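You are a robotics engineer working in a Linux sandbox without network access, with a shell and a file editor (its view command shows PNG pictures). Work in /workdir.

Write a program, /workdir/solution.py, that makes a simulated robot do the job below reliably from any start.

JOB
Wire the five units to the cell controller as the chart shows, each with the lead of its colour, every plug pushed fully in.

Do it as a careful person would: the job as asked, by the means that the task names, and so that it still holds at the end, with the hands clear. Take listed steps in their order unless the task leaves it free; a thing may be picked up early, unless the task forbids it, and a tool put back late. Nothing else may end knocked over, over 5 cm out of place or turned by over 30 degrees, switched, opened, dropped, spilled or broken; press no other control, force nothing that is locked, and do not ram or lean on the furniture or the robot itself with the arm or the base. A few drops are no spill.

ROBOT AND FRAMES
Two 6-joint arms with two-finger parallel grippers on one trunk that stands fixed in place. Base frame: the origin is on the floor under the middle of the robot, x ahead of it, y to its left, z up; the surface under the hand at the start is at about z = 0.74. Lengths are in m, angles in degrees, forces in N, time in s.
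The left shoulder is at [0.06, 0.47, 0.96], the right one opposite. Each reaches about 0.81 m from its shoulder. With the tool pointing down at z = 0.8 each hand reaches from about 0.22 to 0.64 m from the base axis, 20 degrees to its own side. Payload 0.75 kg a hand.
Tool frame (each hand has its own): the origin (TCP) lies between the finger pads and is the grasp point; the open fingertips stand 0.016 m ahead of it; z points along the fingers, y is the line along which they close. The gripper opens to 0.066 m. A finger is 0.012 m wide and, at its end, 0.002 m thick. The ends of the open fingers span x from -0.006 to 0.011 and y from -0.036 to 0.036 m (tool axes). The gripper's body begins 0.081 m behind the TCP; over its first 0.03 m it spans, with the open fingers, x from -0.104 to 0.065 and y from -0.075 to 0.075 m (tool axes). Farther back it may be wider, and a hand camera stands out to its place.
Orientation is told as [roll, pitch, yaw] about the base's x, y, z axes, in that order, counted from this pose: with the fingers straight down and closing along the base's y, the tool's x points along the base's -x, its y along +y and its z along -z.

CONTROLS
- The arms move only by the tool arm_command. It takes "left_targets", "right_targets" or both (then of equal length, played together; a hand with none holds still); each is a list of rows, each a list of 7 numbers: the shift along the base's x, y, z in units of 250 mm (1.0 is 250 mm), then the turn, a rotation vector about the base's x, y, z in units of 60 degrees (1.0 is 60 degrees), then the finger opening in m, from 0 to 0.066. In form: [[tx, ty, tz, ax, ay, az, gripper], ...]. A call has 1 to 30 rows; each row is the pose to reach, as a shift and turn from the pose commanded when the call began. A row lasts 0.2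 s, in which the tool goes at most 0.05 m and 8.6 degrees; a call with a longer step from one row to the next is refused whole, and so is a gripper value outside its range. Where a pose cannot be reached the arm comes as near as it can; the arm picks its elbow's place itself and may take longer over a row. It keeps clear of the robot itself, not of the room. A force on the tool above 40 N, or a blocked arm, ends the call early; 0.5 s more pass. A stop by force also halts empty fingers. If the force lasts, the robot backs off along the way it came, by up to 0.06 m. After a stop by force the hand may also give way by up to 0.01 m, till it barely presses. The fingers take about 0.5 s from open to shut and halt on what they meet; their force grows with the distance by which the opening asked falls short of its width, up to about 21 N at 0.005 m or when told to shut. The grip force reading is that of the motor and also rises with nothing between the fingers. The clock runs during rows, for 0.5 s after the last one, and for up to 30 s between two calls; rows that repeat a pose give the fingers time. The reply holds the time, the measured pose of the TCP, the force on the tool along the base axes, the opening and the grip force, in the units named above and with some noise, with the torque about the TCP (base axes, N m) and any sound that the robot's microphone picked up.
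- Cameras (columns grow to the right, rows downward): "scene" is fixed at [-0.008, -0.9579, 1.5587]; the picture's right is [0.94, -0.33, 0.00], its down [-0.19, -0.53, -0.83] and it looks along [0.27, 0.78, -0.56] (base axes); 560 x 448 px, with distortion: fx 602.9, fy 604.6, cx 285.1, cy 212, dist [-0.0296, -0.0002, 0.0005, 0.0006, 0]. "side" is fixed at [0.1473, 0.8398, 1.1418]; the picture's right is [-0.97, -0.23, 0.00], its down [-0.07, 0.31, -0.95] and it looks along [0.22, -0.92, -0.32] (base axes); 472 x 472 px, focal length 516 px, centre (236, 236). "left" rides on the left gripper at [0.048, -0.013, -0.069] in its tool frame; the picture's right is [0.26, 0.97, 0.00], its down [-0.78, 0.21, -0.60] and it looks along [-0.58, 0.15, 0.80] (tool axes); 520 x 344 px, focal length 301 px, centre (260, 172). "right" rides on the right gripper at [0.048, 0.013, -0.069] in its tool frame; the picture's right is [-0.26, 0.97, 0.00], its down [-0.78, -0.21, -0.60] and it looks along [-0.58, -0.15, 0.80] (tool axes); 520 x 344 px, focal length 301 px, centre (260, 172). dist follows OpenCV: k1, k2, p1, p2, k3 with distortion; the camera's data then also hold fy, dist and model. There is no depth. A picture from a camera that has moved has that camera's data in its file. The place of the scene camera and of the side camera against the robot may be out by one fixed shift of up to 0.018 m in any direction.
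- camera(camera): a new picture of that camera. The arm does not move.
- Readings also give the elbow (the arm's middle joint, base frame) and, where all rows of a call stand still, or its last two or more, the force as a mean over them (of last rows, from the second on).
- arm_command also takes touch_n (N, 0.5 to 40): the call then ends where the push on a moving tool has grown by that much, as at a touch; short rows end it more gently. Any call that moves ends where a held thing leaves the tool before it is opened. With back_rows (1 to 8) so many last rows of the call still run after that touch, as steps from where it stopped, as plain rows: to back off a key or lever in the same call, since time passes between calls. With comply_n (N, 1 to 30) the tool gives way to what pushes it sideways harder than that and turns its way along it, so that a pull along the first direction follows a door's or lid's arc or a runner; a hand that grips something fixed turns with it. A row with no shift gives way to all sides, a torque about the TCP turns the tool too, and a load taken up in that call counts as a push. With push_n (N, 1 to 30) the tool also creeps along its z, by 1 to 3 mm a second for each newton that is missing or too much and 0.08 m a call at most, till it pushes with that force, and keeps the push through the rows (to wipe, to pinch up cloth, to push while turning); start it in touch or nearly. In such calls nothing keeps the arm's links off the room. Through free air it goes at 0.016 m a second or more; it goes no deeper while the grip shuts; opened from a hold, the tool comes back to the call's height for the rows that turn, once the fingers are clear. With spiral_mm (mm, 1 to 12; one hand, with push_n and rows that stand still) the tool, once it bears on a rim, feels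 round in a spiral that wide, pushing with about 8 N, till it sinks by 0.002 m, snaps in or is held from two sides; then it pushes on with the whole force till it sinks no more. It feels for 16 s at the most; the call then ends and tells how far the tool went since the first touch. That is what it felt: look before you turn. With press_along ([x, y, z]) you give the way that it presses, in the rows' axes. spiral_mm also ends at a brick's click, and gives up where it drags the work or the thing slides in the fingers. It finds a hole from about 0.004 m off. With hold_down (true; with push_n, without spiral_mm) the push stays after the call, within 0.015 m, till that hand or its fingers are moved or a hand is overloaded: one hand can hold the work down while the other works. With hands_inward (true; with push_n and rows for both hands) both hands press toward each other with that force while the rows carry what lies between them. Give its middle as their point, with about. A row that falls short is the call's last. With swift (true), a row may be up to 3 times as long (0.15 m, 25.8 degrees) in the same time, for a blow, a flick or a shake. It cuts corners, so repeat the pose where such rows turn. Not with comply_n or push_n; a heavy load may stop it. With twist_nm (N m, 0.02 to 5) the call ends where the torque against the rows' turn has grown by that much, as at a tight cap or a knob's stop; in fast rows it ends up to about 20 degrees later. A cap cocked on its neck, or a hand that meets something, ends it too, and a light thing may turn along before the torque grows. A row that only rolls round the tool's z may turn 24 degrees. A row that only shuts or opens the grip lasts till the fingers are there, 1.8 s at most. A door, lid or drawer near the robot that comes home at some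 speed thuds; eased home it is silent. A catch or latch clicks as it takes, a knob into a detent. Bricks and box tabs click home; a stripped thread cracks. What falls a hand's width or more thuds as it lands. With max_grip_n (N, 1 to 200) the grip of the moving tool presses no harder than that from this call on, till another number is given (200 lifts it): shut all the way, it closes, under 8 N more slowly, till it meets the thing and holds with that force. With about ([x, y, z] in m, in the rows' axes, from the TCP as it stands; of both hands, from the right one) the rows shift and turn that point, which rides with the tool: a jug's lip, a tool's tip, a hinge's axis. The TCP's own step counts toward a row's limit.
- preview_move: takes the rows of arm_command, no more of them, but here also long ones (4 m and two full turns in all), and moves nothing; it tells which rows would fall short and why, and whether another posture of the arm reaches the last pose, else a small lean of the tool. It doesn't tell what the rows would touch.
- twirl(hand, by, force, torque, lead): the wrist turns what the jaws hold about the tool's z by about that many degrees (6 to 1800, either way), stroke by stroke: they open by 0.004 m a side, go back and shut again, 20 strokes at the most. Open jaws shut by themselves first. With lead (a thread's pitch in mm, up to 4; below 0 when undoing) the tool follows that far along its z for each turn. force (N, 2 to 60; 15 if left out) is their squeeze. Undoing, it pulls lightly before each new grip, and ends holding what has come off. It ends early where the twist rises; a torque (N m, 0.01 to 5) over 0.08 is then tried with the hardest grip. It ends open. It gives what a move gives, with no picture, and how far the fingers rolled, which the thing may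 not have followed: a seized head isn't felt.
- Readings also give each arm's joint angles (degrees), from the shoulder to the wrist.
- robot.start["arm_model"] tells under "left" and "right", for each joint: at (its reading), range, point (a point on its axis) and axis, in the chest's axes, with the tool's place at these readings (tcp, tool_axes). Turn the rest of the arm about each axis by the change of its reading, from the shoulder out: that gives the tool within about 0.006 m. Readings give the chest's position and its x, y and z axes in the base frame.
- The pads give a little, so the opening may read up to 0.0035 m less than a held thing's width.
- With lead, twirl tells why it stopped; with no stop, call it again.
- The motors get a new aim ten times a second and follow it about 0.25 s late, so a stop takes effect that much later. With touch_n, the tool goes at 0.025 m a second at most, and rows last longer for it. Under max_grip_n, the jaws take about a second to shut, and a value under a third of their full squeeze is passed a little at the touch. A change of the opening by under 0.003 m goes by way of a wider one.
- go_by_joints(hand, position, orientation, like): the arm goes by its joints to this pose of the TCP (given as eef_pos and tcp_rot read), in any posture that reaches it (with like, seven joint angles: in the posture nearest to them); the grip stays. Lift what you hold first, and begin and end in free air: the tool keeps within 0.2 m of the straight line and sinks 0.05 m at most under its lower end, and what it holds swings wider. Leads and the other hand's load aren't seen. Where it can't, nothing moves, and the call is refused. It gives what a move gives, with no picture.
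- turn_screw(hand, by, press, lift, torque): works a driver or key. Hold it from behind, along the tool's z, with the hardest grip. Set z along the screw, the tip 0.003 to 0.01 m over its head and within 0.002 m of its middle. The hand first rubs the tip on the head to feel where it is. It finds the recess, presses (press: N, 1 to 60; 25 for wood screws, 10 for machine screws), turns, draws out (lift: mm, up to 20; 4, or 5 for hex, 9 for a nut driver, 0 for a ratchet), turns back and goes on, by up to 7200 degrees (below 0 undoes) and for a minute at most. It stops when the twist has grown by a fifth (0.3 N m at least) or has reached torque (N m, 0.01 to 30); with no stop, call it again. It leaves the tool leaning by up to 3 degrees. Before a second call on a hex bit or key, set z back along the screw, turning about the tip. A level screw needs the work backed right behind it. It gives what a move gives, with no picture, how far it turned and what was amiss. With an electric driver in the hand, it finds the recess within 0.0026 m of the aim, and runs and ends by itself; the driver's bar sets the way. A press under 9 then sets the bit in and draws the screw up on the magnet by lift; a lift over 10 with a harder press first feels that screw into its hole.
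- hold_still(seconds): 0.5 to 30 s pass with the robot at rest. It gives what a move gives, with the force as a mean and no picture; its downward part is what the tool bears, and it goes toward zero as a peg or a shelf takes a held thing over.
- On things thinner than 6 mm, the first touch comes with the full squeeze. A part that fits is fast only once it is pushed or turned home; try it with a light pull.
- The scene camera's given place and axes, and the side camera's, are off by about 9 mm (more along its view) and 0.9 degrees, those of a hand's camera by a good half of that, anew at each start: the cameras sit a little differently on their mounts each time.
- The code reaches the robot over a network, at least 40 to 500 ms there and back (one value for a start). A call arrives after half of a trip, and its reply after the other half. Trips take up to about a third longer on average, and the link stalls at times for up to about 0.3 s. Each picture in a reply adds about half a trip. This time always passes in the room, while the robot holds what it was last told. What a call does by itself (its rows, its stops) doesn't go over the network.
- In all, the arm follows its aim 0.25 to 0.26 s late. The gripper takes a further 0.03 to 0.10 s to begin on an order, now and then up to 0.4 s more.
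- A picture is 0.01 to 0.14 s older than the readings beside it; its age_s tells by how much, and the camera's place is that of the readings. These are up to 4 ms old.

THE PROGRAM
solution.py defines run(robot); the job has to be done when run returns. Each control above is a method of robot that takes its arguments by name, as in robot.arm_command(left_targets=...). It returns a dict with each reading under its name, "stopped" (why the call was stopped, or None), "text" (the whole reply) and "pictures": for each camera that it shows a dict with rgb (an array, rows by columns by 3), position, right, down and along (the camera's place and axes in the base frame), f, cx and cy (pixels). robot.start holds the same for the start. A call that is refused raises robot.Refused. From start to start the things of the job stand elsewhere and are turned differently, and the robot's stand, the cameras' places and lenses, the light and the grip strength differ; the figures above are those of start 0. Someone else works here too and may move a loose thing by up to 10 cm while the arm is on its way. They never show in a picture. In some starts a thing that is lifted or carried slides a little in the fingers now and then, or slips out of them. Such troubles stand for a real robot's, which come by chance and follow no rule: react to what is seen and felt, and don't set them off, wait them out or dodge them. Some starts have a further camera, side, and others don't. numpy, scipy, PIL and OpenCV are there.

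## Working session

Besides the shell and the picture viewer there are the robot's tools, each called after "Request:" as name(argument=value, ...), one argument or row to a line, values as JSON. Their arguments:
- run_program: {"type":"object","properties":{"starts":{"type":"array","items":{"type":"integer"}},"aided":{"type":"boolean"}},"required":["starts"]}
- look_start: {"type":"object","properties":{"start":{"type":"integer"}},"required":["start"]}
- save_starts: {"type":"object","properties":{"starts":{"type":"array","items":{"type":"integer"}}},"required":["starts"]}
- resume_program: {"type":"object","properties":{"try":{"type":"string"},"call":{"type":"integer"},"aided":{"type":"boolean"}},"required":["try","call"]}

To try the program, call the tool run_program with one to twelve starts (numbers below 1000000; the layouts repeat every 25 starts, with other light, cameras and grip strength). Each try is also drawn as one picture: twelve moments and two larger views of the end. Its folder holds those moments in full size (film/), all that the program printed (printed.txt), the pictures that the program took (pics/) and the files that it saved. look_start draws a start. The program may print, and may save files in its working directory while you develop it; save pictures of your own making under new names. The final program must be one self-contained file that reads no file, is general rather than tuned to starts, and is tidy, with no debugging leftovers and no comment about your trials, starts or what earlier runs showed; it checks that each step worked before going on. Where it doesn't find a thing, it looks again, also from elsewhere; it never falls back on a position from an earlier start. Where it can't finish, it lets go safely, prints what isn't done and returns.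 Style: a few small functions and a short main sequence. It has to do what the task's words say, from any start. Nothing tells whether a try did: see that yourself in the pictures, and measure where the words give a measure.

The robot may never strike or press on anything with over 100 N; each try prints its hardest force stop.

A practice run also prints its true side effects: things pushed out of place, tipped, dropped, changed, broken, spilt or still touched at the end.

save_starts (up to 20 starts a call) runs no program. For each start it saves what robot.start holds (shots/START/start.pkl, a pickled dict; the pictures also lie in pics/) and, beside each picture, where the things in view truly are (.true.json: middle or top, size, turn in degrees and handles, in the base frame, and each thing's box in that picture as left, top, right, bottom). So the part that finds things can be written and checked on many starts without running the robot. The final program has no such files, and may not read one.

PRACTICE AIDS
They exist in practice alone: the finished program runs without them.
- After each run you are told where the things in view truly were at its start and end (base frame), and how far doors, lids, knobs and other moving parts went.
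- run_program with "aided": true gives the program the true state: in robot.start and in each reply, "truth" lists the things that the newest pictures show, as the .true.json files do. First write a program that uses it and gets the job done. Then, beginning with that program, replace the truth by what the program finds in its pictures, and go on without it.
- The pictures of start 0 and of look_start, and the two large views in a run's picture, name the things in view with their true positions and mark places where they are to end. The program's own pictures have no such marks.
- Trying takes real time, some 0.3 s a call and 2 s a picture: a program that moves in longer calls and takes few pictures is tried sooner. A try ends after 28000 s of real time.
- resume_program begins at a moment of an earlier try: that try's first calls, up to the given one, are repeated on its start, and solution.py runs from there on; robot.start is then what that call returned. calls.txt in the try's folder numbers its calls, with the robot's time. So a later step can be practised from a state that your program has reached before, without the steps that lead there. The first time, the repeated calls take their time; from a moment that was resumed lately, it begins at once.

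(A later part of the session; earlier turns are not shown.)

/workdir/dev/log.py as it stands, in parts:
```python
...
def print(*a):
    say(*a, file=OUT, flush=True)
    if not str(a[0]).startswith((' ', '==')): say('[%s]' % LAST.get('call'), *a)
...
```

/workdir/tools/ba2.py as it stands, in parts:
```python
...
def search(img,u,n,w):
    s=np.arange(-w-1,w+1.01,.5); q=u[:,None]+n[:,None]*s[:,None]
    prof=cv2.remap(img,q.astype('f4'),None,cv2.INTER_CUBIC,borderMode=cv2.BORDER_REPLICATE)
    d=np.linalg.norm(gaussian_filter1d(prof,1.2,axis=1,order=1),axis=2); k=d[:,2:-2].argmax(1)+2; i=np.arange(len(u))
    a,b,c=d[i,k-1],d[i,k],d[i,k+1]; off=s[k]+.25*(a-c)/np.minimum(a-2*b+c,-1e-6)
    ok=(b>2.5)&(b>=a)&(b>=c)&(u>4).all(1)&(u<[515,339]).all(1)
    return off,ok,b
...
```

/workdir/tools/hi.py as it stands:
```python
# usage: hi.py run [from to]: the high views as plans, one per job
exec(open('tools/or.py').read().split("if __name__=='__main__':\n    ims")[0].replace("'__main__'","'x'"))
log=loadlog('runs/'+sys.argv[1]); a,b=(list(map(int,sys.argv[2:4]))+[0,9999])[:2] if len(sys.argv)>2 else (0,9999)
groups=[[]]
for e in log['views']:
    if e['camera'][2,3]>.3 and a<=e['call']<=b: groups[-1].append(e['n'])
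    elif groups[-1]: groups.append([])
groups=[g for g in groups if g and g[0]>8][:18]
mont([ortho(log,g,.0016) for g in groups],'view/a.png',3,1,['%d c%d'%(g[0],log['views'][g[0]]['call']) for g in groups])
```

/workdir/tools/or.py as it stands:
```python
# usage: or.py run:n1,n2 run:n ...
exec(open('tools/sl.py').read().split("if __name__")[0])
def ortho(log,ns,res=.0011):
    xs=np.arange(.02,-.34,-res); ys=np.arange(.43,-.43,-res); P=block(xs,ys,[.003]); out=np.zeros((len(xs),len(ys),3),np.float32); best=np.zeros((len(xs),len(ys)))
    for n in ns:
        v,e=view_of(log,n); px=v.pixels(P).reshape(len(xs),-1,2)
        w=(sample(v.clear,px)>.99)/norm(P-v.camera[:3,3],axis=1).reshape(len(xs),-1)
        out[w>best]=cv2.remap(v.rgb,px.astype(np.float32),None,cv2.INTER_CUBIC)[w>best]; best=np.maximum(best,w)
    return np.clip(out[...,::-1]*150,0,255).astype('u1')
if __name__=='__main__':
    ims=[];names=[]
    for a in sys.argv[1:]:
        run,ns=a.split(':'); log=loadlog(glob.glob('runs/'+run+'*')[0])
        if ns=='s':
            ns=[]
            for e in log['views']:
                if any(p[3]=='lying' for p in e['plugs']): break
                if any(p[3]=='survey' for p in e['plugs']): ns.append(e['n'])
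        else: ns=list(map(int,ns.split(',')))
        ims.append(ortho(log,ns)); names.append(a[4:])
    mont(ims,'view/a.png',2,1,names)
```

Request:
run_program(
  starts=[152,154,163,174,153,173,164,151,160,161,162,167],
)

```text
start 152: the program ran to its end; ended at 964 s after 606 calls; force stops 0; side effects: none; picture: runs/022_start152/film.png
truly, at the start (base frame, m): blue lead middle [0.273, 0.205, 0.743]; blue plug middle [0.378, 0.292, 0.747], turned -64.0 degrees; blue plug middle [0.407, 0.227, 0.747], turned -66.0 degrees; red lead middle [0.298, 0.117, 0.744]; red plug middle [0.446, 0.175, 0.747], turned -79.0 degrees; red plug middle [0.406, 0.101, 0.747], turned -69.0 degrees; black lead middle [0.35, 0.016, 0.743]; black plug middle [0.484, 0.029, 0.747], turned -91.0 degrees; black plug middle [0.477, -0.038, 0.747], turned -104.0 degrees; yellow lead middle [0.321, -0.187, 0.743]; yellow plug middle [0.456, -0.167, 0.747], turned -97.0 degrees; yellow plug middle [0.448, -0.236, 0.747], turned -97.0 degrees; green lead middle [0.302, -0.386, 0.743]; green plug middle [0.422, -0.32, 0.747], turned -76.0 degrees; green plug middle [0.438, -0.388, 0.747], turned -76.0 degrees
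truly, at the end (base frame, m): blue lead middle [0.415, -0.079, 0.757]; blue plug middle [0.53, 0.055, 0.781], turned -91.0 degrees; blue plug middle [0.53, -0.22, 0.781], turned -90.0 degrees; red lead middle [0.477, 0.12, 0.769]; red plug middle [0.53, 0.299, 0.782], turned -87.0 degrees; red plug middle [0.53, 0.104, 0.781], turned -88.0 degrees; black lead middle [0.463, -0.168, 0.766]; black plug middle [0.53, -0.044, 0.782], turned -93.0 degrees; black plug middle [0.53, -0.369, 0.781], turned -92.0 degrees; yellow lead middle [0.406, 0.114, 0.756]; yellow plug middle [0.53, 0.195, 0.781], turned -90.0 degrees; yellow plug middle [0.53, 0.004, 0.782], turned -88.0 degrees; green lead middle [0.403, -0.213, 0.753]; green plug middle [0.53, -0.145, 0.781], turned -90.0 degrees; green plug middle [0.53, -0.295, 0.781], turned -90.0 degrees
[34] TWIST 2.0 15 ['blue', 'red']
[36] TWIST 2.0 16 ['red', 'black']
[212] Trying again: the black plug could not be gripped
[217] Trying again: the black plug lies the other way round
[230] Trying again: the black plug could not be gripped
[234] Trying again: the black lead is out of reach
[605] CHECKED 0 [] {'24 V': 9.5, 'OUT 1': 9.0, 'IN 2': 9.8, 'STOP': 9.0, 'OUT 3': 9.1, 'LAMP': 9.5, 'HORN': 10.0, 'IN 1': 9.6, 'DOOR': 9.6, 'SUPPLY': 9.9}
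sim s 964 calls 606 real s 1822 cpu 192

start 154: the program ran to its end; ended at 804 s after 515 calls; force stops 1, the hardest at 40 N; side effects: none; picture: runs/022_start154/film.png
truly, at the start (base frame, m): blue lead middle [0.345, 0.177, 0.743]; blue plug middle [0.443, 0.272, 0.747], turned -63.0 degrees; blue plug middle [0.477, 0.211, 0.748], turned -62.0 degrees; red lead middle [0.354, 0.148, 0.743]; red plug middle [0.49, 0.152, 0.747], turned -102.0 degrees; red plug middle [0.474, 0.083, 0.747], turned -102.0 degrees; black lead middle [0.32, -0.049, 0.743]; black plug middle [0.455, -0.03, 0.747], turned -97.0 degrees; black plug middle [0.447, -0.1, 0.747], turned -97.0 degrees; yellow lead middle [0.332, -0.197, 0.743]; yellow plug middle [0.455, -0.14, 0.747], turned -80.0 degrees; yellow plug middle [0.467, -0.209, 0.748], turned -79.0 degrees; green lead middle [0.369, -0.264, 0.743]; green plug middle [0.505, -0.284, 0.747], turned -114.0 degrees; green plug middle [0.476, -0.348, 0.747], turned -113.0 degrees
truly, at the end (base frame, m): blue lead middle [0.44, -0.044, 0.774]; blue plug middle [0.53, 0.055, 0.781], turned 104.0 degrees; blue plug middle [0.53, -0.219, 0.781], turned -174.0 degrees; red lead middle [0.44, 0.151, 0.767]; red plug middle [0.53, 0.3, 0.781], turned 76.0 degrees; red plug middle [0.53, 0.105, 0.781], turned -90.0 degrees; black lead middle [0.426, -0.206, 0.761]; black plug middle [0.53, -0.045, 0.782], turned -91.0 degrees; black plug middle [0.53, -0.37, 0.783], turned -89.0 degrees; yellow lead middle [0.465, 0.163, 0.766]; yellow plug middle [0.53, 0.196, 0.782], turned -94.0 degrees; yellow plug middle [0.53, 0.005, 0.782], turned 88.0 degrees; green lead middle [0.403, -0.211, 0.754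]; green plug middle [0.53, -0.145, 0.781], turned -89.0 degrees; green plug middle [0.53, -0.295, 0.781], turned -89.0 degrees
[40] TWIST -2.0 18 ['yellow', 'green']
[114] STOP stopped in row 3 (right hand): the force on the tool passed its limit at 40 N (the readings are from after the stop); the commanded pose is now the measured one
[514] CHECKED 0 [] {'OUT 1': 8.8, '24 V': 9.9, 'IN 2': 9.7, 'STOP': 9.3, 'OUT 3': 9.3, 'LAMP': 9.9, 'HORN': 10.0, 'IN 1': 9.8, 'DOOR': 10.0, 'SUPPLY': 9.6}
sim s 804 calls 515 real s 1650 cpu 174

start 163: the program ran to its end; ended at 874 s after 555 calls; force stops 0; side effects: none; picture: runs/022_start163/film.png
truly, at the start (base frame, m): blue lead middle [0.356, 0.252, 0.743]; blue plug middle [0.46, 0.34, 0.747], turned -65.0 degrees; blue plug middle [0.491, 0.276, 0.747], turned -64.0 degrees; red lead middle [0.313, 0.218, 0.743]; red plug middle [0.448, 0.203, 0.748], turned -109.0 degrees; red plug middle [0.423, 0.138, 0.747], turned -111.0 degrees; black lead middle [0.373, 0.0, 0.743]; black plug middle [0.476, 0.018, 0.747], turned -62.0 degrees; black plug middle [0.509, -0.044, 0.747], turned -62.0 degrees; yellow lead middle [0.285, -0.056, 0.743]; yellow plug middle [0.419, -0.081, 0.747], turned -115.0 degrees; yellow plug middle [0.389, -0.144, 0.747], turned -115.0 degrees; green lead middle [0.343, -0.348, 0.743]; green plug middle [0.437, -0.249, 0.747], turned -58.0 degrees; green plug middle [0.474, -0.309, 0.747], turned -58.0 degrees
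truly, at the end (base frame, m): blue lead middle [0.415, -0.028, 0.758]; blue plug middle [0.531, 0.105, 0.782], turned -90.0 degrees; blue plug middle [0.53, -0.17, 0.781], turned -89.0 degrees; red lead middle [0.407, 0.235, 0.757]; red plug middle [0.531, 0.155, 0.782], turned -90.0 degrees; black lead middle [0.428, -0.149, 0.76]; black plug middle [0.53, 0.005, 0.781], turned -88.0 degrees; black plug middle [0.531, -0.32, 0.782], turned -90.0 degrees; yellow lead middle [0.405, 0.149, 0.756]; yellow plug middle [0.53, 0.245, 0.781], turned -90.0 degrees; yellow plug middle [0.531, 0.055, 0.782], turned -90.0 degrees; green lead middle [0.403, -0.163, 0.754]; green plug middle [0.53, -0.095, 0.781], turned -89.0 degrees; green plug middle [0.53, -0.245, 0.781], turned -89.0 degrees
[34] TWIST 2.0 15 ['blue', 'red']
[422] Trying again: the blue plug could not be gripped
[437] STOP stopped in row 3 (left hand): the held thing left the tool; the commanded pose is now the measured one
[554] CHECKED 0 [] {'OUT 1': 9.7, '24 V': 10.0, 'IN 2': 10.0, 'STOP': 9.0, 'OUT 3': 8.8, 'LAMP': 9.6, 'HORN': 10.0, 'IN 1': 10.0, 'DOOR': 9.5, 'SUPPLY': 10.0}
sim s 874 calls 555 real s 1706 cpu 177

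start 174: the program ran to its end; ended at 1043 s after 642 calls; force stops 1, the hardest at 40 N; side effects: none; picture: runs/022_start174/film.png
truly, at the start (base frame, m): blue lead middle [0.268, 0.22, 0.743]; blue plug middle [0.346, 0.33, 0.748], turned -44.0 degrees; blue plug middle [0.392, 0.277, 0.747], turned -52.0 degrees; red lead middle [0.309, 0.235, 0.743]; red plug middle [0.443, 0.211, 0.747], turned -116.0 degrees; red plug middle [0.413, 0.147, 0.747], turned -113.0 degrees; black lead middle [0.369, -0.017, 0.743]; black plug middle [0.492, 0.039, 0.747], turned -85.0 degrees; black plug middle [0.504, -0.031, 0.747], turned -81.0 degrees; yellow lead middle [0.316, -0.042, 0.744]; yellow plug middle [0.447, -0.08, 0.747], turned -120.0 degrees; yellow plug middle [0.411, -0.14, 0.747], turned -119.0 degrees; green lead middle [0.385, -0.17, 0.743]; green plug middle [0.517, -0.201, 0.747], turned -119.0 degrees; green plug middle [0.485, -0.264, 0.747], turned -119.0 degrees
truly, at the end (base frame, m): blue lead middle [0.438, -0.006, 0.766]; blue plug middle [0.53, 0.105, 0.781], turned -90.0 degrees; blue plug middle [0.53, -0.17, 0.781], turned -90.0 degrees; red lead middle [0.434, 0.264, 0.758]; red plug middle [0.53, 0.155, 0.781], turned -90.0 degrees; red plug middle [0.53, 0.35, 0.781], turned -90.0 degrees; black lead middle [0.426, -0.147, 0.759]; black plug middle [0.53, 0.005, 0.782], turned -89.0 degrees; black plug middle [0.531, -0.32, 0.782], turned -91.0 degrees; yellow lead middle [0.42, 0.124, 0.772]; yellow plug middle [0.53, 0.245, 0.781], turned -159.0 degrees; yellow plug middle [0.53, 0.055, 0.782], turned 90.0 degrees; green lead middle [0.407, -0.155, 0.754]; green plug middle [0.53, -0.095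, 0.782], turned -89.0 degrees; green plug middle [0.53, -0.244, 0.782], turned -93.0 degrees
[40] TWIST -2.0 18 ['blue', 'red']
[246] SOUND pop
[256] CHECKED 0 ['SUPPLY', 'STOP', '24 V', 'IN 1', 'IN 2', 'OUT 3', 'DOOR', 'HORN'] {'LAMP': 10.0, 'OUT 1': 9.1, 'HORN': 10.0}
[469] Trying again: the blue plug could not be gripped
[598] STOP stopped in row 4 (right hand): the force on the tool passed its limit at 40 N (the readings are from after the stop); the commanded pose is now the measured one
[641] CHECKED 0 [] {'LAMP': 10.0, 'OUT 1': 9.0, 'HORN': 10.0, 'OUT 3': 9.9, '24 V': 9.5, 'IN 1': 9.2, 'DOOR': 10.0, 'SUPPLY': 9.2, 'IN 2': 10.0, 'STOP': 8.7}
sim s 1043 calls 642 real s 2042 cpu 228

start 153: the program ran to its end; ended at 812 s after 448 calls; force stops 1, the hardest at 40 N; side effects: none; picture: runs/022_start153/film.png
truly, at the start (base frame, m): blue lead middle [0.31, 0.21, 0.744]; blue plug middle [0.429, 0.275, 0.747], turned -76.0 degrees; blue plug middle [0.447, 0.207, 0.747], turned -78.0 degrees; red lead middle [0.336, 0.151, 0.743]; red plug middle [0.468, 0.116, 0.747], turned -120.0 degrees; red plug middle [0.432, 0.055, 0.747], turned -119.0 degrees; black lead middle [0.385, -0.117, 0.744]; black plug middle [0.499, -0.047, 0.747], turned -71.0 degrees; black plug middle [0.521, -0.113, 0.747], turned -71.0 degrees; yellow lead middle [0.275, -0.107, 0.742]; yellow plug middle [0.406, -0.07, 0.747], turned -89.0 degrees; yellow plug middle [0.407, -0.14, 0.747], turned -89.0 degrees; green lead middle [0.337, -0.448, 0.743]; green plug middle [0.422, -0.341, 0.747], turned -53.0 degrees; green plug middle [0.464, -0.397, 0.747], turned -53.0 degrees; wiring chart middle [0.76, 0.036, 0.873], turned -82.0 degrees
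truly, at the end (base frame, m): blue lead middle [0.414, -0.131, 0.757]; blue plug middle [0.53, 0.005, 0.781], turned -90.0 degrees; blue plug middle [0.53, -0.27, 0.781], turned -90.0 degrees; red lead middle [0.406, 0.144, 0.755]; red plug middle [0.531, 0.25, 0.781], turned -90.0 degrees; red plug middle [0.53, 0.055, 0.781], turned -90.0 degrees; black lead middle [0.454, -0.225, 0.766]; black plug middle [0.53, -0.095, 0.781], turned -91.0 degrees; black plug middle [0.53, -0.42, 0.781], turned 90.0 degrees; yellow lead middle [0.455, -0.018, 0.766]; yellow plug middle [0.531, 0.145, 0.781], turned -90.0 degrees; yellow plug middle [0.53, -0.044, 0.782], turned -92.0 degrees; green lead middle [0.403, -0.264, 0.754]; green plug middle [0.53, -0.195, 0.781], turned -89.0 degrees; green plug middle [0.53, -0.345, 0.781], turned -90.0 degrees
[84] Trying again: the yellow plug could not be gripped
[210] STOP stopped in row 3 (right hand): the force on the tool passed its limit at 40 N (the readings are from after the stop); the commanded pose is now the measured one
[227] Trying again: the green plug could not be gripped
[447] CHECKED 0 [] {'24 V': 9.5, 'STOP': 9.0, 'OUT 1': 9.1, 'IN 2': 10.0, 'OUT 3': 9.1, 'LAMP': 10.0, 'HORN': 10.0, 'IN 1': 9.3, 'DOOR': 9.9, 'SUPPLY': 10.0}
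sim s 812 calls 448 real s 1518 cpu 145

start 173: the program ran to its end; ended at 840 s after 504 calls; force stops 0; side effects: none; picture: runs/022_start173/film.png
truly, at the start (base frame, m): blue lead middle [0.314, 0.199, 0.744]; blue plug middle [0.415, 0.292, 0.747], turned -61.0 degrees; blue plug middle [0.445, 0.23, 0.747], turned -64.0 degrees; red lead middle [0.29, 0.118, 0.745]; red plug middle [0.415, 0.166, 0.748], turned -82.0 degrees; red plug middle [0.428, 0.097, 0.747], turned -86.0 degrees; black lead middle [0.361, 0.106, 0.743]; black plug middle [0.497, 0.129, 0.747], turned -96.0 degrees; black plug middle [0.486, 0.06, 0.747], turned -91.0 degrees; yellow lead middle [0.298, -0.175, 0.743]; yellow plug middle [0.428, -0.134, 0.747], turned -87.0 degrees; yellow plug middle [0.431, -0.204, 0.747], turned -87.0 degrees; green lead middle [0.36, -0.274, 0.743]; green plug middle [0.502, -0.257, 0.747], turned -117.0 degrees; green plug middle [0.47, -0.319, 0.747], turned -117.0 degrees; wiring chart middle [0.724, -0.04, 0.873], turned -92.0 degrees
truly, at the end (base frame, m): blue lead middle [0.415, -0.081, 0.757]; blue plug middle [0.53, 0.055, 0.781], turned -90.0 degrees; blue plug middle [0.531, -0.22, 0.781], turned -90.0 degrees; red lead middle [0.476, 0.121, 0.77]; red plug middle [0.53, 0.3, 0.781], turned -88.0 degrees; red plug middle [0.53, 0.105, 0.781], turned -89.0 degrees; black lead middle [0.46, -0.169, 0.764]; black plug middle [0.53, -0.044, 0.782], turned -94.0 degrees; black plug middle [0.53, -0.369, 0.781], turned -91.0 degrees; yellow lead middle [0.406, 0.1, 0.754]; yellow plug middle [0.53, 0.195, 0.781], turned -90.0 degrees; yellow plug middle [0.53, 0.005, 0.782], turned -89.0 degrees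; green lead middle [0.406, -0.241, 0.753]; green plug middle [0.53, -0.145, 0.781], turned -89.0 degrees; green plug middle [0.53, -0.295, 0.781], turned -89.0 degrees
[447] Trying again: the red plug could not be gripped
[464] Trying again: the red plug could not be gripped
[503] CHECKED 0 [] {'OUT 1': 9.2, '24 V': 9.4, 'IN 2': 9.9, 'STOP': 8.8, 'OUT 3': 9.7, 'LAMP': 9.6, 'HORN': 10.0, 'IN 1': 9.2, 'DOOR': 9.8, 'SUPPLY': 9.8}
sim s 840 calls 504 real s 1649 cpu 139

start 164: the program ran to its end; ended at 718 s after 431 calls; force stops 0; side effects: none; picture: runs/022_start164/film.png
truly, at the start (base frame, m): blue lead middle [0.335, 0.186, 0.743]; blue plug middle [0.433, 0.28, 0.747], turned -61.0 degrees; blue plug middle [0.467, 0.219, 0.747], turned -61.0 degrees; red lead middle [0.269, -0.022, 0.742]; red plug middle [0.367, 0.073, 0.747], turned -60.0 degrees; red plug middle [0.401, 0.012, 0.747], turned -60.0 degrees; black lead middle [0.325, -0.16, 0.743]; black plug middle [0.423, -0.066, 0.747], turned -61.0 degrees; black plug middle [0.457, -0.128, 0.747], turned -61.0 degrees; yellow lead middle [0.363, -0.245, 0.744]; yellow plug middle [0.491, -0.196, 0.747], turned -85.0 degrees; yellow plug middle [0.496, -0.265, 0.747], turned -85.0 degrees; green lead middle [0.351, -0.412, 0.743]; green plug middle [0.479, -0.365, 0.747], turned -85.0 degrees; green plug middle [0.485, -0.435, 0.747], turned -85.0 degrees; wiring chart middle [0.728, 0.024, 0.873], turned -88.0 degrees
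truly, at the end (base frame, m): blue lead middle [0.415, -0.13, 0.757]; blue plug middle [0.53, 0.006, 0.782], turned -92.0 degrees; blue plug middle [0.53, -0.27, 0.781], turned -90.0 degrees; red lead middle [0.405, 0.143, 0.757]; red plug middle [0.531, 0.25, 0.781], turned -90.0 degrees; red plug middle [0.53, 0.055, 0.781], turned -91.0 degrees; black lead middle [0.426, -0.257, 0.758]; black plug middle [0.531, -0.095, 0.782], turned -90.0 degrees; black plug middle [0.53, -0.42, 0.781], turned -89.0 degrees; yellow lead middle [0.406, 0.067, 0.755]; yellow plug middle [0.531, 0.145, 0.782], turned -90.0 degrees; yellow plug middle [0.53, -0.044, 0.781], turned -91.0 degrees; green lead middle [0.403, -0.267, 0.753]; green plug middle [0.53, -0.195, 0.781], turned -90.0 degrees; green plug middle [0.53, -0.345, 0.781], turned -89.0 degrees
[409] CHECKED 0 [] {'OUT 1': 9.9, '24 V': 9.5, 'IN 2': 8.4, 'STOP': 9.5, 'OUT 3': 9.3, 'LAMP': 9.6, 'HORN': 9.7, 'SUPPLY': 9.8, 'IN 1': 9.8, 'DOOR': 9.5}
[430] CHECKED 0 [] {'OUT 1': 9.9, '24 V': 9.7, 'IN 2': 9.5, 'STOP': 9.6, 'OUT 3': 9.3, 'LAMP': 9.6, 'HORN': 10.0, 'SUPPLY': 10.0, 'IN 1': 9.9, 'DOOR': 9.5}
sim s 718 calls 431 real s 1302 cpu 129

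start 151: the program ran to its end; ended at 783 s after 436 calls; force stops 0; side effects: none; picture: runs/022_start151/film.png
truly, at the start (base frame, m): blue lead middle [0.27, 0.347, 0.743]; blue plug middle [0.391, 0.408, 0.747], turned -78.0 degrees; blue plug middle [0.405, 0.339, 0.747], turned -78.0 degrees; red lead middle [0.292, 0.141, 0.744]; red plug middle [0.411, 0.207, 0.747], turned -71.0 degrees; red plug middle [0.428, 0.139, 0.747], turned -74.0 degrees; black lead middle [0.27, 0.053, 0.743]; black plug middle [0.406, 0.044, 0.747], turned -104.0 degrees; black plug middle [0.384, -0.023, 0.747], turned -110.0 degrees; yellow lead middle [0.332, 0.003, 0.743]; yellow plug middle [0.467, -0.028, 0.747], turned -116.0 degrees; yellow plug middle [0.432, -0.089, 0.747], turned -118.0 degrees; green lead middle [0.323, -0.168, 0.743]; green plug middle [0.458, -0.187, 0.747], turned -113.0 degrees; green plug middle [0.432, -0.251, 0.747], turned -113.0 degrees; wiring chart middle [0.711, 0.029, 0.873], turned -99.0 degrees
truly, at the end (base frame, m): blue lead middle [0.365, -0.029, 0.757]; blue plug middle [0.48, 0.105, 0.781], turned -90.0 degrees; blue plug middle [0.48, -0.17, 0.781], turned -88.0 degrees; red lead middle [0.356, 0.242, 0.755]; red plug middle [0.48, 0.35, 0.781], turned -90.0 degrees; red plug middle [0.48, 0.155, 0.781], turned -90.0 degrees; black lead middle [0.398, -0.125, 0.762]; black plug middle [0.481, 0.005, 0.782], turned -90.0 degrees; black plug middle [0.481, -0.32, 0.782], turned -91.0 degrees; yellow lead middle [0.401, 0.079, 0.765]; yellow plug middle [0.48, 0.244, 0.782], turned -88.0 degrees; yellow plug middle [0.481, 0.055, 0.782], turned -90.0 degrees; green lead middle [0.353,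 -0.179, 0.754]; green plug middle [0.48, -0.095, 0.781], turned -89.0 degrees; green plug middle [0.48, -0.245, 0.781], turned -89.0 degrees
[435] CHECKED 0 [] {'24 V': 10.0, 'OUT 1': 9.7, 'IN 2': 10.0, 'STOP': 9.2, 'LAMP': 9.3, 'OUT 3': 9.3, 'HORN': 10.0, 'SUPPLY': 9.4, 'IN 1': 9.6, 'DOOR': 9.9}
sim s 783 calls 436 real s 1519 cpu 137

start 160: the program ran to its end; ended at 985 s after 577 calls; force stops 1, the hardest at 40 N; side effects: none; picture: runs/022_start160/film.png
truly, at the start (base frame, m): blue lead middle [0.278, 0.19, 0.744]; blue plug middle [0.355, 0.307, 0.747], turned -51.0 degrees; blue plug middle [0.401, 0.242, 0.748], turned -42.0 degrees; red lead middle [0.357, 0.128, 0.743]; red plug middle [0.489, 0.166, 0.747], turned -89.0 degrees; red plug middle [0.489, 0.096, 0.747], turned -89.0 degrees; black lead middle [0.364, -0.001, 0.743]; black plug middle [0.5, 0.008, 0.747], turned -101.0 degrees; black plug middle [0.486, -0.061, 0.747], turned -101.0 degrees; yellow lead middle [0.378, -0.167, 0.746]; yellow plug middle [0.512, -0.182, 0.747], turned -113.0 degrees; yellow plug middle [0.485, -0.246, 0.747], turned -113.0 degrees; green lead middle [0.286, -0.257, 0.743]; green plug middle [0.42, -0.232, 0.747], turned -94.0 degrees; green plug middle [0.415, -0.301, 0.747], turned -94.0 degrees
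truly, at the end (base frame, m): blue lead middle [0.415, -0.082, 0.756]; blue plug middle [0.53, 0.054, 0.782], turned -87.0 degrees; blue plug middle [0.53, -0.22, 0.781], turned -90.0 degrees; red lead middle [0.408, 0.186, 0.754]; red plug middle [0.531, 0.3, 0.781], turned -90.0 degrees; red plug middle [0.53, 0.105, 0.781], turned -90.0 degrees; black lead middle [0.455, -0.173, 0.759]; black plug middle [0.531, -0.045, 0.782], turned -92.0 degrees; black plug middle [0.531, -0.37, 0.782], turned -90.0 degrees; yellow lead middle [0.447, 0.045, 0.761]; yellow plug middle [0.53, 0.195, 0.781], turned -90.0 degrees; yellow plug middle [0.53, 0.004, 0.782], turned -88.0 degrees; green lead middle [0.433, -0.165, 0.754]; green plug middle [0.53, -0.145, 0.782], turned -90.0 degrees; green plug middle [0.53, -0.295, 0.781], turned -90.0 degrees
[300] Trying again: the black plug could not be gripped
[323] Trying again: the black plug could not be gripped
[403] Trying again: the red plug could not be gripped
[418] Trying again: the red plug could not be gripped
[430] Trying again: the red plug was out of reach
[454] Trying again: the red plug had to be moved by its lead
[512] STOP stopped in row 3 (left hand): the force on the tool passed its limit at 40 N (the readings are from after the stop); the commanded pose is now the measured one
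[555] CHECKED 0 [] {'24 V': 9.6, 'OUT 1': 9.3, 'OUT 3': 9.5, 'IN 2': 9.6, 'STOP': 8.3, 'LAMP': 9.9, 'HORN': 10.0, 'SUPPLY': 10.0, 'IN 1': 9.7, 'DOOR': 10.0}
[576] CHECKED 0 [] {'24 V': 9.6, 'OUT 1': 9.4, 'OUT 3': 9.5, 'IN 2': 9.5, 'STOP': 8.6, 'LAMP': 10.0, 'HORN': 10.0, 'SUPPLY': 10.0, 'IN 1': 9.9, 'DOOR': 10.0}
sim s 985 calls 577 real s 1845 cpu 181

start 161: the program ran to its end; ended at 851 s after 479 calls; force stops 0; side effects: none; picture: runs/022_start161/film.png
truly, at the start (base frame, m): blue lead middle [0.301, 0.22, 0.743]; blue plug middle [0.436, 0.199, 0.747], turned -114.0 degrees; blue plug middle [0.407, 0.135, 0.747], turned -114.0 degrees; red lead middle [0.379, 0.127, 0.743]; red plug middle [0.515, 0.136, 0.747], turned -101.0 degrees; red plug middle [0.502, 0.067, 0.747], turned -101.0 degrees; black lead middle [0.332, -0.12, 0.743]; black plug middle [0.461, -0.075, 0.747], turned -86.0 degrees; black plug middle [0.466, -0.145, 0.747], turned -86.0 degrees; yellow lead middle [0.379, -0.26, 0.743]; yellow plug middle [0.515, -0.251, 0.747], turned -101.0 degrees; yellow plug middle [0.501, -0.319, 0.747], turned -101.0 degrees; green lead middle [0.309, -0.401, 0.743]; green plug middle [0.436, -0.351, 0.747], turned -84.0 degrees; green plug middle [0.444, -0.421, 0.747], turned -84.0 degrees
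truly, at the end (base frame, m): blue lead middle [0.415, -0.181, 0.757]; blue plug middle [0.53, -0.044, 0.781], turned -94.0 degrees; blue plug middle [0.53, -0.32, 0.781], turned -90.0 degrees; red lead middle [0.407, 0.084, 0.757]; red plug middle [0.531, 0.2, 0.782], turned -90.0 degrees; red plug middle [0.53, 0.006, 0.781], turned -93.0 degrees; black lead middle [0.426, -0.307, 0.759]; black plug middle [0.531, -0.145, 0.782], turned -90.0 degrees; black plug middle [0.53, -0.47, 0.781], turned -89.0 degrees; yellow lead middle [0.405, 0.006, 0.755]; yellow plug middle [0.531, 0.095, 0.782], turned -90.0 degrees; yellow plug middle [0.53, -0.095, 0.781], turned -90.0 degrees; green lead middle [0.404, -0.332, 0.754]; green plug middle [0.53, -0.245, 0.781], turned -90.0 degrees; green plug middle [0.531, -0.395, 0.782], turned -89.0 degrees
[219] Trying again: the yellow plug could not be gripped
[478] CHECKED 0 [] {'24 V': 9.0, 'OUT 1': 9.9, 'IN 2': 8.8, 'STOP': 9.5, 'LAMP': 10.0, 'OUT 3': 9.0, 'HORN': 10.0, 'IN 1': 9.3, 'DOOR': 9.2, 'SUPPLY': 10.0}
sim s 851 calls 479 real s 1544 cpu 154

start 162: the program ran to its end; ended at 1308 s after 751 calls; force stops 0; side effects: none; picture: runs/022_start162/film.png
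truly, at the start (base frame, m): blue lead middle [0.338, 0.42, 0.743]; blue plug middle [0.474, 0.421, 0.747], turned -105.0 degrees; blue plug middle [0.457, 0.353, 0.747], turned -105.0 degrees; red lead middle [0.304, 0.102, 0.743]; red plug middle [0.418, 0.176, 0.747], turned -72.0 degrees; red plug middle [0.44, 0.11, 0.747], turned -72.0 degrees; black lead middle [0.326, -0.015, 0.743]; black plug middle [0.447, 0.048, 0.747], turned -77.0 degrees; black plug middle [0.461, -0.019, 0.747], turned -81.0 degrees; yellow lead middle [0.305, -0.106, 0.743]; yellow plug middle [0.441, -0.118, 0.747], turned -107.0 degrees; yellow plug middle [0.418, -0.183, 0.747], turned -110.0 degrees; green lead middle [0.294, -0.26, 0.743]; green plug middle [0.427, -0.287, 0.747], turned -116.0 degrees; green plug middle [0.396, -0.35, 0.747], turned -116.0 degrees
truly, at the end (base frame, m): blue lead middle [0.404, 0.011, 0.768]; blue plug middle [0.481, 0.105, 0.782], turned -90.0 degrees; blue plug middle [0.48, -0.169, 0.781], turned 21.0 degrees; red lead middle [0.356, 0.254, 0.755]; red plug middle [0.481, 0.35, 0.782], turned -90.0 degrees; red plug middle [0.481, 0.155, 0.782], turned -90.0 degrees; black lead middle [0.376, -0.156, 0.758]; black plug middle [0.481, 0.005, 0.782], turned -90.0 degrees; black plug middle [0.481, -0.32, 0.782], turned -90.0 degrees; yellow lead middle [0.419, 0.067, 0.773]; yellow plug middle [0.479, 0.243, 0.782], turned -84.0 degrees; yellow plug middle [0.476, 0.055, 0.781], turned -89.0 degrees; green lead middle [0.354, -0.164, 0.753]; green plug middle [0.48, -0.095, 0.781], turned -89.0 degrees; green plug middle [0.48, -0.245, 0.781], turned -90.0 degrees
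[38] TWIST 2.0 17 ['black', 'yellow']
[56] Trying again: the yellow plug could not be gripped
[466] Trying again: the blue plug could not be gripped
[508] Trying again: the blue plug was out of reach
[520] Trying again: the blue plug was out of reach
[558] SOUND pop
[561] Trying again: the blue plug was out of reach
[570] CHECKED 0 ['IN 2', 'DOOR'] {'SUPPLY': 9.8, '24 V': 10.0, 'OUT 1': 10.0, 'IN 2': 10.0, 'STOP': 8.3, 'OUT 3': 9.1, 'LAMP': 9.7, 'HORN': 10.0, 'IN 1': 9.7}
[632] Trying again: the blue plug is not where it was
[645] Trying again: the blue plug had to be moved by its lead
[661] STOP stopped in row 12 (right hand): the held thing left the tool; the commanded pose is now the measured one
[661] Trying again: the arm was stopped on its way
[707] CHECKED 0 [] {'SUPPLY': 9.9, '24 V': 9.9, 'OUT 1': 10.0, 'IN 2': 3.2, 'STOP': 8.1, 'OUT 3': 9.1, 'LAMP': 9.8, 'HORN': 10.0, 'IN 1': 10.0, 'DOOR': 9.6}
[729] CHECKED 0 [] {'SUPPLY': 10.0, '24 V': 9.8, 'OUT 1': 10.0, 'IN 2': 5.4, 'STOP': 8.2, 'OUT 3': 9.0, 'LAMP': 9.8, 'HORN': 10.0, 'IN 1': 10.0, 'DOOR': 9.7}
[750] CHECKED 0 [] {'SUPPLY': 9.8, '24 V': 9.9, 'OUT 1': 10.0, 'IN 2': 5.3, 'STOP': 7.7, 'OUT 3': 9.2, 'LAMP': 10.0, 'HORN': 10.0, 'IN 1': 10.0, 'DOOR': 9.6}
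[750] Not done: no plug is fully in at IN 2
sim s 1308 calls 751 real s 2380 cpu 224

start 167: the program ran to its end; ended at 993 s after 535 calls; force stops 0; side effects: none; picture: runs/022_start167/film.png
truly, at the start (base frame, m): blue lead middle [0.358, 0.41, 0.743]; blue plug middle [0.484, 0.459, 0.747], turned -82.0 degrees; blue plug middle [0.493, 0.389, 0.747], turned -85.0 degrees; red lead middle [0.353, 0.329, 0.743]; red plug middle [0.487, 0.296, 0.747], turned -118.0 degrees; red plug middle [0.452, 0.236, 0.747], turned -119.0 degrees; black lead middle [0.377, 0.047, 0.743]; black plug middle [0.499, 0.11, 0.747], turned -78.0 degrees; black plug middle [0.513, 0.041, 0.747], turned -78.0 degrees; yellow lead middle [0.32, 0.014, 0.743]; yellow plug middle [0.455, -0.006, 0.747], turned -107.0 degrees; yellow plug middle [0.427, -0.069, 0.747], turned -115.0 degrees; green lead middle [0.345, -0.112, 0.743]; green plug middle [0.472, -0.16, 0.747], turned -125.0 degrees; green plug middle [0.431, -0.217, 0.747], turned -126.0 degrees; wiring chart middle [0.749, -0.012, 0.873], turned -98.0 degrees
truly, at the end (base frame, m): blue lead middle [0.416, 0.023, 0.758]; blue plug middle [0.531, 0.155, 0.782], turned -112.0 degrees; blue plug middle [0.53, -0.12, 0.781], turned -89.0 degrees; red lead middle [0.406, 0.312, 0.755]; red plug middle [0.531, 0.4, 0.782], turned -91.0 degrees; red plug middle [0.53, 0.205, 0.781], turned -90.0 degrees; black lead middle [0.461, -0.067, 0.77]; black plug middle [0.531, 0.055, 0.782], turned -91.0 degrees; black plug middle [0.531, -0.27, 0.782], turned -121.0 degrees; yellow lead middle [0.458, 0.127, 0.768]; yellow plug middle [0.53, 0.293, 0.782], turned -86.0 degrees; yellow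 plug middle [0.53, 0.104, 0.782], turned 96.0 degrees; green lead middle [0.403, -0.128, 0.754]; green plug middle [0.53, -0.045, 0.781], turned -89.0 degrees; green plug middle [0.53, -0.195, 0.781], turned -89.0 degrees
[32] TWIST 2.0 14 ['blue', 'red']
[432] Trying again: the blue plug could not be gripped
[534] CHECKED 0 [] {'SUPPLY': 10.0, '24 V': 9.8, 'OUT 1': 9.8, 'IN 2': 10.0, 'STOP': 9.2, 'LAMP': 9.9, 'OUT 3': 9.5, 'HORN': 10.0, 'IN 1': 10.0, 'DOOR': 9.5}
sim s 992 calls 535 real s 1782 cpu 166
```

```bash
cd /workdir; grep -E "^== (job|order|set_down|draw_out|pull_back)|Trying|TWIST|twist|pop" runs/022_start162/log.txt | sed 's/loose.*//' | cut -c1-130; python tools/hi.py 022_start162
```

```text
 twist 0 16 ['red', 'black']
TWIST 2.0 17 ['black', 'yellow']
 twist 0 18 ['yellow', 'green']
== job STOP -0.014228215930304516 
Trying again: the yellow plug could not be gripped
== job STOP -0.014228215930304516 
== draw_out t=166 call 77 right yellow -1
== set_down t=166 call 77 right yellow [-119.9  -37.2    7.5    0.     0.    24.4]
== job HORN -0.000714968579673729 
== draw_out t=210 call 100 right black 0
== set_down t=210 call 100 right black [-155.7   -3.     7.5    0.     0.    23.8]
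== order ('red', 'yellow', 'green', 'black', 'blue')
== job DOOR 0.32376289477444353 
== draw_out t=255 call 124 left blue 19
== set_down t=255 call 124 left blue [-150.   183.8    7.5    0.     0.     0. ]
== job SUPPLY None 
== draw_out t=291 call 146 left red 18
== job 24 V None 
== draw_out t=354 call 186 left red 7
== job STOP 0.08499999999999999 
== draw_out t=409 call 222 left yellow 5
== set_down t=413 call 223 left yellow [-150.    99.     7.5    0.     0.     0. ]
== job HORN -0.08499999999999999 
== draw_out t=452 call 247 right black -5
== set_down t=452 call 247 right black [-130.   -85.     7.5    0.     0.     0. ]
== job OUT 1 None 
== draw_out t=491 call 269 left black -1
== job IN 2 None 
== draw_out t=542 call 301 right yellow 1
== job STOP None 
== draw_out t=594 call 334 left yellow 12
== job OUT 3 None 
== draw_out t=652 call 373 right green -7
== job LAMP None 
== draw_out t=696 call 402 right green -16
== job HORN None 
== draw_out t=744 call 433 right black -20
== job DOOR 0.015 
Trying again: the blue plug could not be gripped
== job DOOR 0.015 
== draw_out t=831 call 488 left blue 1
== set_down t=834 call 489 left blue [-150.     1.     7.5    0.     0.     0. ]
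== job IN 1 None 
== pull_back t=849 call 498 ('blue', [-14.0, 385.0, 63.0])
Trying again: the blue plug was out of reach
== job IN 1 None 
== pull_back t=874 call 510 ('blue', [-57.0, 322.0, 52.0])
Trying again: the blue plug was out of reach
== job IN 1 None 
== draw_out t=917 call 534 left blue 4
== job DOOR None 
== pull_back t=943 call 551 ('blue', [-48.0, 10.0, -21.0])
SOUND pop
Trying again: the blue plug was out of reach
== job IN 2 None 
== draw_out t=1036 call 601 left yellow 1
== job DOOR None 
Trying again: the blue plug is not where it was
== job DOOR None 
== pull_back t=1094 call 635 ('blue', [-101.0, 90.0, 59.0])
Trying again: the blue plug had to be moved by its lead
== job DOOR None 
== draw_out t=1139 call 660 right blue -11
Trying again: the arm was stopped on its way
== job DOOR None 
== draw_out t=1175 call 681 right blue -11
```

View /workdir/view/a.png

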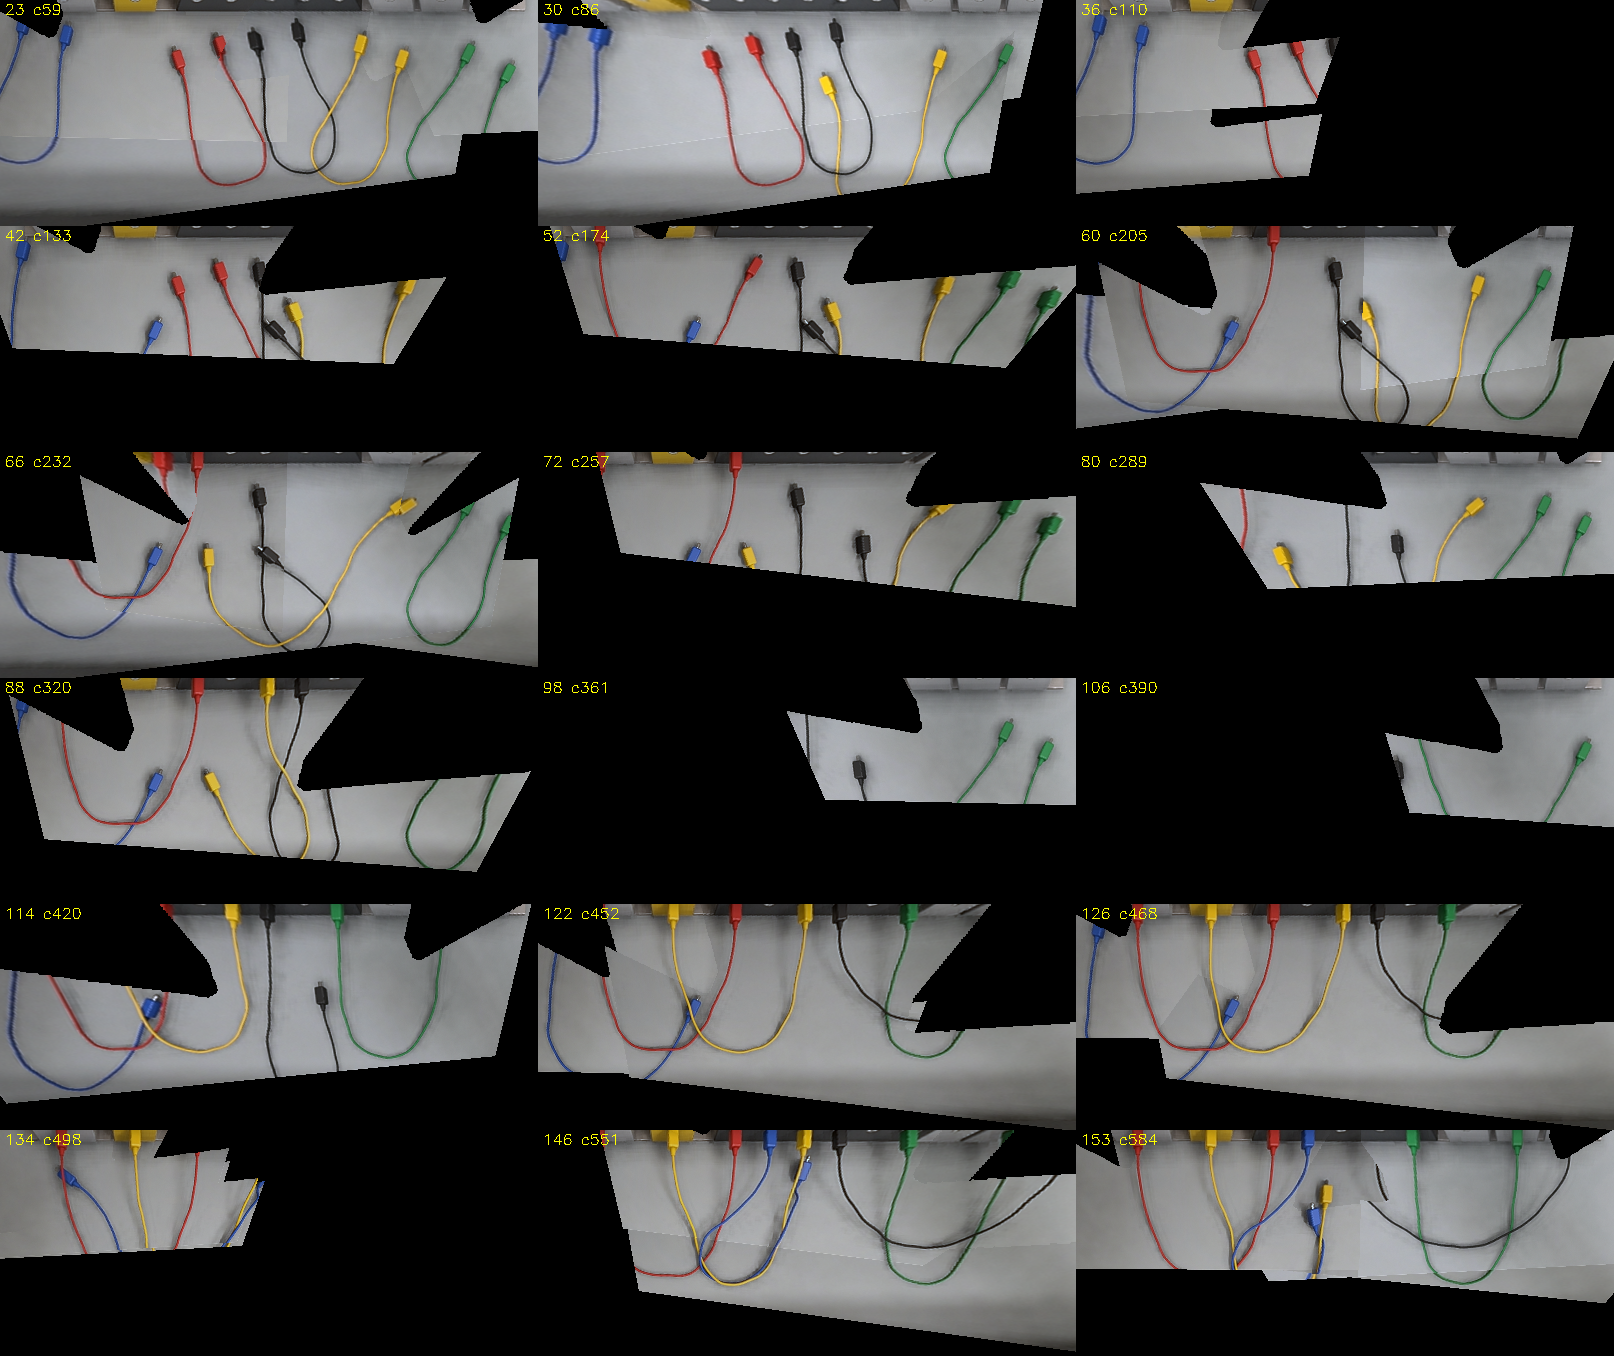

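```bash
cd /workdir && cat > tools/jobs.py <<'EOF'
import sys,re
for r in sys.argv[1:]:
    out=[]
    for l in open('runs/'+r.replace('_','_start')+'/log.txt'):
        if l.startswith('== order'): out.append('ORDER '+' '.join(re.findall(r"'(\w\w\w)",l)))
        elif l.startswith('TWIST'): out.append(l.strip())
        elif l.startswith('== job'):
            m=re.match(r'== job (.*?) (None|[-\d.e]+) ',l); job=m[1]+('' if m[2]=='None' else '@%d'%(float(m[2])*1000))
        elif l.startswith('== pick'):
            m=re.search(r"call (\d+) (\w)\w+ \('(\w\w\w)\w*', \[(.*?), (.*?),",l); out.append('c%s %s %s(%d,%d)>%s'%(m[1],m[2],m[3],float(m[4]),float(m[5]),job))
        elif l.startswith('== set_down'):
            v=re.search(r'\[(.*?)\]',l)[1].split(); out[-1]+='=(%d,%d)'%(float(v[0]),float(v[1]))
        elif l.startswith('Trying'): out.append('!'+l[14:].strip()[4:])
        elif l.startswith('SOUND'): out.append(l.strip())
    print(r,' | '.join(out),'\n')
EOF
python tools/jobs.py 022_152 022_173 022_167 022_153 022_160 022_151 022_154 022_174; python tools/hi.py 022_start152
```

```text
022_152 TWIST 2.0 15 ['blue', 'red'] | TWIST 2.0 16 ['red', 'black'] | c44 l red(-99,194)>SUPPLY@281=(-115,294) | c67 l blu(-138,246)>DOOR@331=(-189,287) | c90 l bla(-61,49)>OUT@1000=(-208,121) | c114 l red(-139,120)>24 V@158=(-155,169) | ORDER yel gre bla blu red | c136 l red(-152,169)>24 V | c177 r bla(-68,-18)>HORN@-84=(-90,-85) | c200 l bla(-194,124)>OUT@1000 | !black plug could not be gripped | c214 l bla(-194,126)>OUT@1000 | !black plug lies the other way round | c217 l bla(-193,124)>OUT@1000 | !black plug could not be gripped | !black lead is out of reach | c236 l bla(-193,128)>OUT@1000 | c271 r yel(-89,-146)>STOP@84=(-170,85) | c293 r yel(-90,-212)>IN@2000 | c323 l yel(-169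,87)>STOP | c362 r gre(-123,-301)>OUT@3000 | c401 r gre(-105,-368)>LAMP | c430 r bla(-86,-84)>HORN | c462 l blu(-185,287)>DOOR@15=(-210,1) | c487 l blu(-161,317)>IN@1000 | c518 r blu(-208,1)>DOOR | c567 l red(-122,252)>SUPPLY 

022_173 ORDER yel gre bla blu red | c36 l bla(-59,80)>HORN@-84=(-210,-43) | c57 l bla(-47,149)>OUT@1000 | c87 l red(-117,116)>24 V | c128 r yel(-117,-113)>STOP@84=(-190,43) | c151 r yel(-105,-176)>IN@2000 | c185 l yel(-188,45)>STOP | c216 r gre(-43,-237)>OUT@3000 | c246 r gre(-75,-299)>LAMP | c276 r bla(-207,-50)>HORN | c325 l blu(-100,250)>DOOR@15=(-210,-41) | c347 l blu(-126,312)>IN@1000 | c395 r blu(-210,-39)>DOOR | c434 l red(-126,189)>SUPPLY | !red plug could not be gripped | c449 l red(-126,188)>SUPPLY | !red plug could not be gripped | c466 l red(-129,190)>SUPPLY 

022_167 TWIST 2.0 14 ['blue', 'red'] | c42 l red(-57,216)>SUPPLY@344=(-77,341) | c65 l blu(-52,310)>DOOR@376=(-134,359) | ORDER red yel gre bla blu | c88 l red(-78,341)>SUPPLY | c123 l red(-89,158)>24 V | c155 l bla(-32,-38)>HORN@-38=(-190,-80) | c176 l bla(-46,30)>OUT@1000 | c209 l yel(-98,-89)>STOP@84=(-190,85) | c232 l yel(-121,-156)>IN@2000 | c262 l yel(-188,88)>STOP | c293 r gre(-113,-297)>LAMP | c323 r gre(-73,-240)>OUT@3000 | c364 l bla(-165,-5)>HORN=(-210,-121) | c386 r bla(-205,-125)>HORN | c419 l blu(-134,365)>DOOR@15 | !blue plug could not be gripped | c436 l blu(-132,360)>DOOR@15=(-210,-13) | c460 l blu(-75,373)>IN@1000 | c489 r blu(-209,-14)>DOOR 

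022_153 ORDER yel gre bla blu red | c40 l red(-112,124)>24 V | c72 l yel(-139,0)>STOP | !yellow plug could not be gripped | c86 l yel(-138,-4)>STOP | c124 r bla(-24,-37)>HORN@-36=(-90,-50) | c145 r bla(-85,30)>OUT@1000 | c174 r yel(-128,-70)>IN@2000 | c215 r gre(-123,-271)>OUT@3000 | !green plug could not be gripped | c232 r gre(-123,-270)>OUT@3000 | c263 r gre(-80,-326)>LAMP | c294 r bla(-100,-9)>HORN | c327 l blu(-98,277)>DOOR@15=(-190,29) | c349 l blu(-106,341)>IN@1000 | c379 r blu(-189,31)>DOOR | c410 l red(-72,183)>SUPPLY 

022_160 ORDER yel gre bla blu red | c44 l red(-55,115)>24 V | c85 r bla(-58,-41)>HORN@-40=(-90,-68) | c107 l bla(-44,28)>OUT@1000 | c142 r yel(-32,-161)>STOP@84=(-210,71) | c165 r gre(-125,-211)>OUT@3000 | c195 r yel(-56,-223)>IN@2000 | c226 l yel(-202,69)>STOP | c258 r gre(-128,-278)>LAMP | c288 r bla(-87,-69)>HORN | !black plug could not be gripped | c307 r bla(-83,-68)>HORN | !black plug could not be gripped | c330 r bla(-74,-25)>HORN | c367 l blu(-144,262)>DOOR@15=(-190,15) | c390 l red(-56,186)>SUPPLY | !red plug could not be gripped | c405 l red(-53,187)>SUPPLY | !red plug could not be gripped | !red plug was out of reach | !red plug had to be moved by its lead | c456 l red(-203,201)>SUPPLY | c487 l blu(-182,327)>IN@1000 | c518 r blu(-192,12)>DOOR 

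022_151 ORDER yel gre bla blu red | c42 l red(-67,108)>24 V | c75 l yel(-28,-58)>STOP@84=(-90,57) | c97 l bla(-88,14)>OUT@1000 | c128 l yel(-65,-113)>IN@2000 | c159 l yel(-87,59)>STOP | c190 r gre(-64,-281)>LAMP | c219 r gre(-36,-216)>OUT@3000 | c249 r bla(-102,-47)>HORN | c282 l blu(-90,310)>DOOR@15=(-170,1) | c305 l red(-80,177)>SUPPLY | c336 l blu(-95,375)>IN@1000 | c368 r blu(-163,-1)>DOOR 

022_154 TWIST -2.0 18 ['yellow', 'green'] | c44 r yel(-78,-189)>IN@2000=(-132,-264) | c67 r gre(-40,-264)>OUT@3000=(-174,-289) | ORDER yel gre bla blu red | c88 r bla(-89,-10)>OUT@1000 | c120 l red(-71,101)>24 V | c153 r yel(-90,-120)>STOP@84=(-210,57) | c175 r yel(-134,-276)>IN@2000 | c208 l blu(-67,230)>DOOR@230=(-190,174) | c230 l yel(-209,56)>STOP | c261 r gre(-162,-279)>OUT@3000 | c298 r gre(-69,-328)>LAMP | c328 r bla(-97,-80)>HORN | c363 l blu(-178,186)>DOOR@15=(-210,1) | c387 l blu(-108,303)>IN@1000 | c418 r blu(-184,29)>DOOR=(-210,-85) | c439 r blu(-231,-79)>DOOR | c477 l red(-56,165)>SUPPLY 

022_174 TWIST -2.0 18 ['blue', 'red'] | c50 l blu(-153,247)>DOOR@145=(-135,158) | c73 l red(-102,181)>SUPPLY@121=(-169,124) | ORDER bla gre blu red yel | c95 r gre(-60,-293)>LAMP | c136 r bla(-40,-60)>HORN@-138=(-90,-152) | c159 r bla(-48,5)>OUT@1000 | c197 r bla(-87,-155)>HORN | c229 r yel(-106,-112)>STOP@84=(-210,43) | SOUND pop | c261 r bla(-174,-226)>HORN | c295 r yel(-172,-92)>STOP@84=(-170,29) | c318 r gre(-25,-232)>OUT@3000 | c352 l blu(-132,157)>DOOR@-11=(-210,-25) | c377 l red(-132,119)>SUPPLY@185=(-110,171) | c398 l red(-190,117)>24 V | c427 l blu(-191,301)>IN@1000 | c457 r blu(-210,-24)>DOOR | !blue plug could not be gripped | c484 r blu(-210,-26)>DOOR | c517 l red(-107,168)>SUPPLY | c548 l yel(-167,19)>STOP@84=(-190,85) | c572 r yel(-124,-211)>IN@2000 | c604 l yel(-194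,94)>STOP 
```

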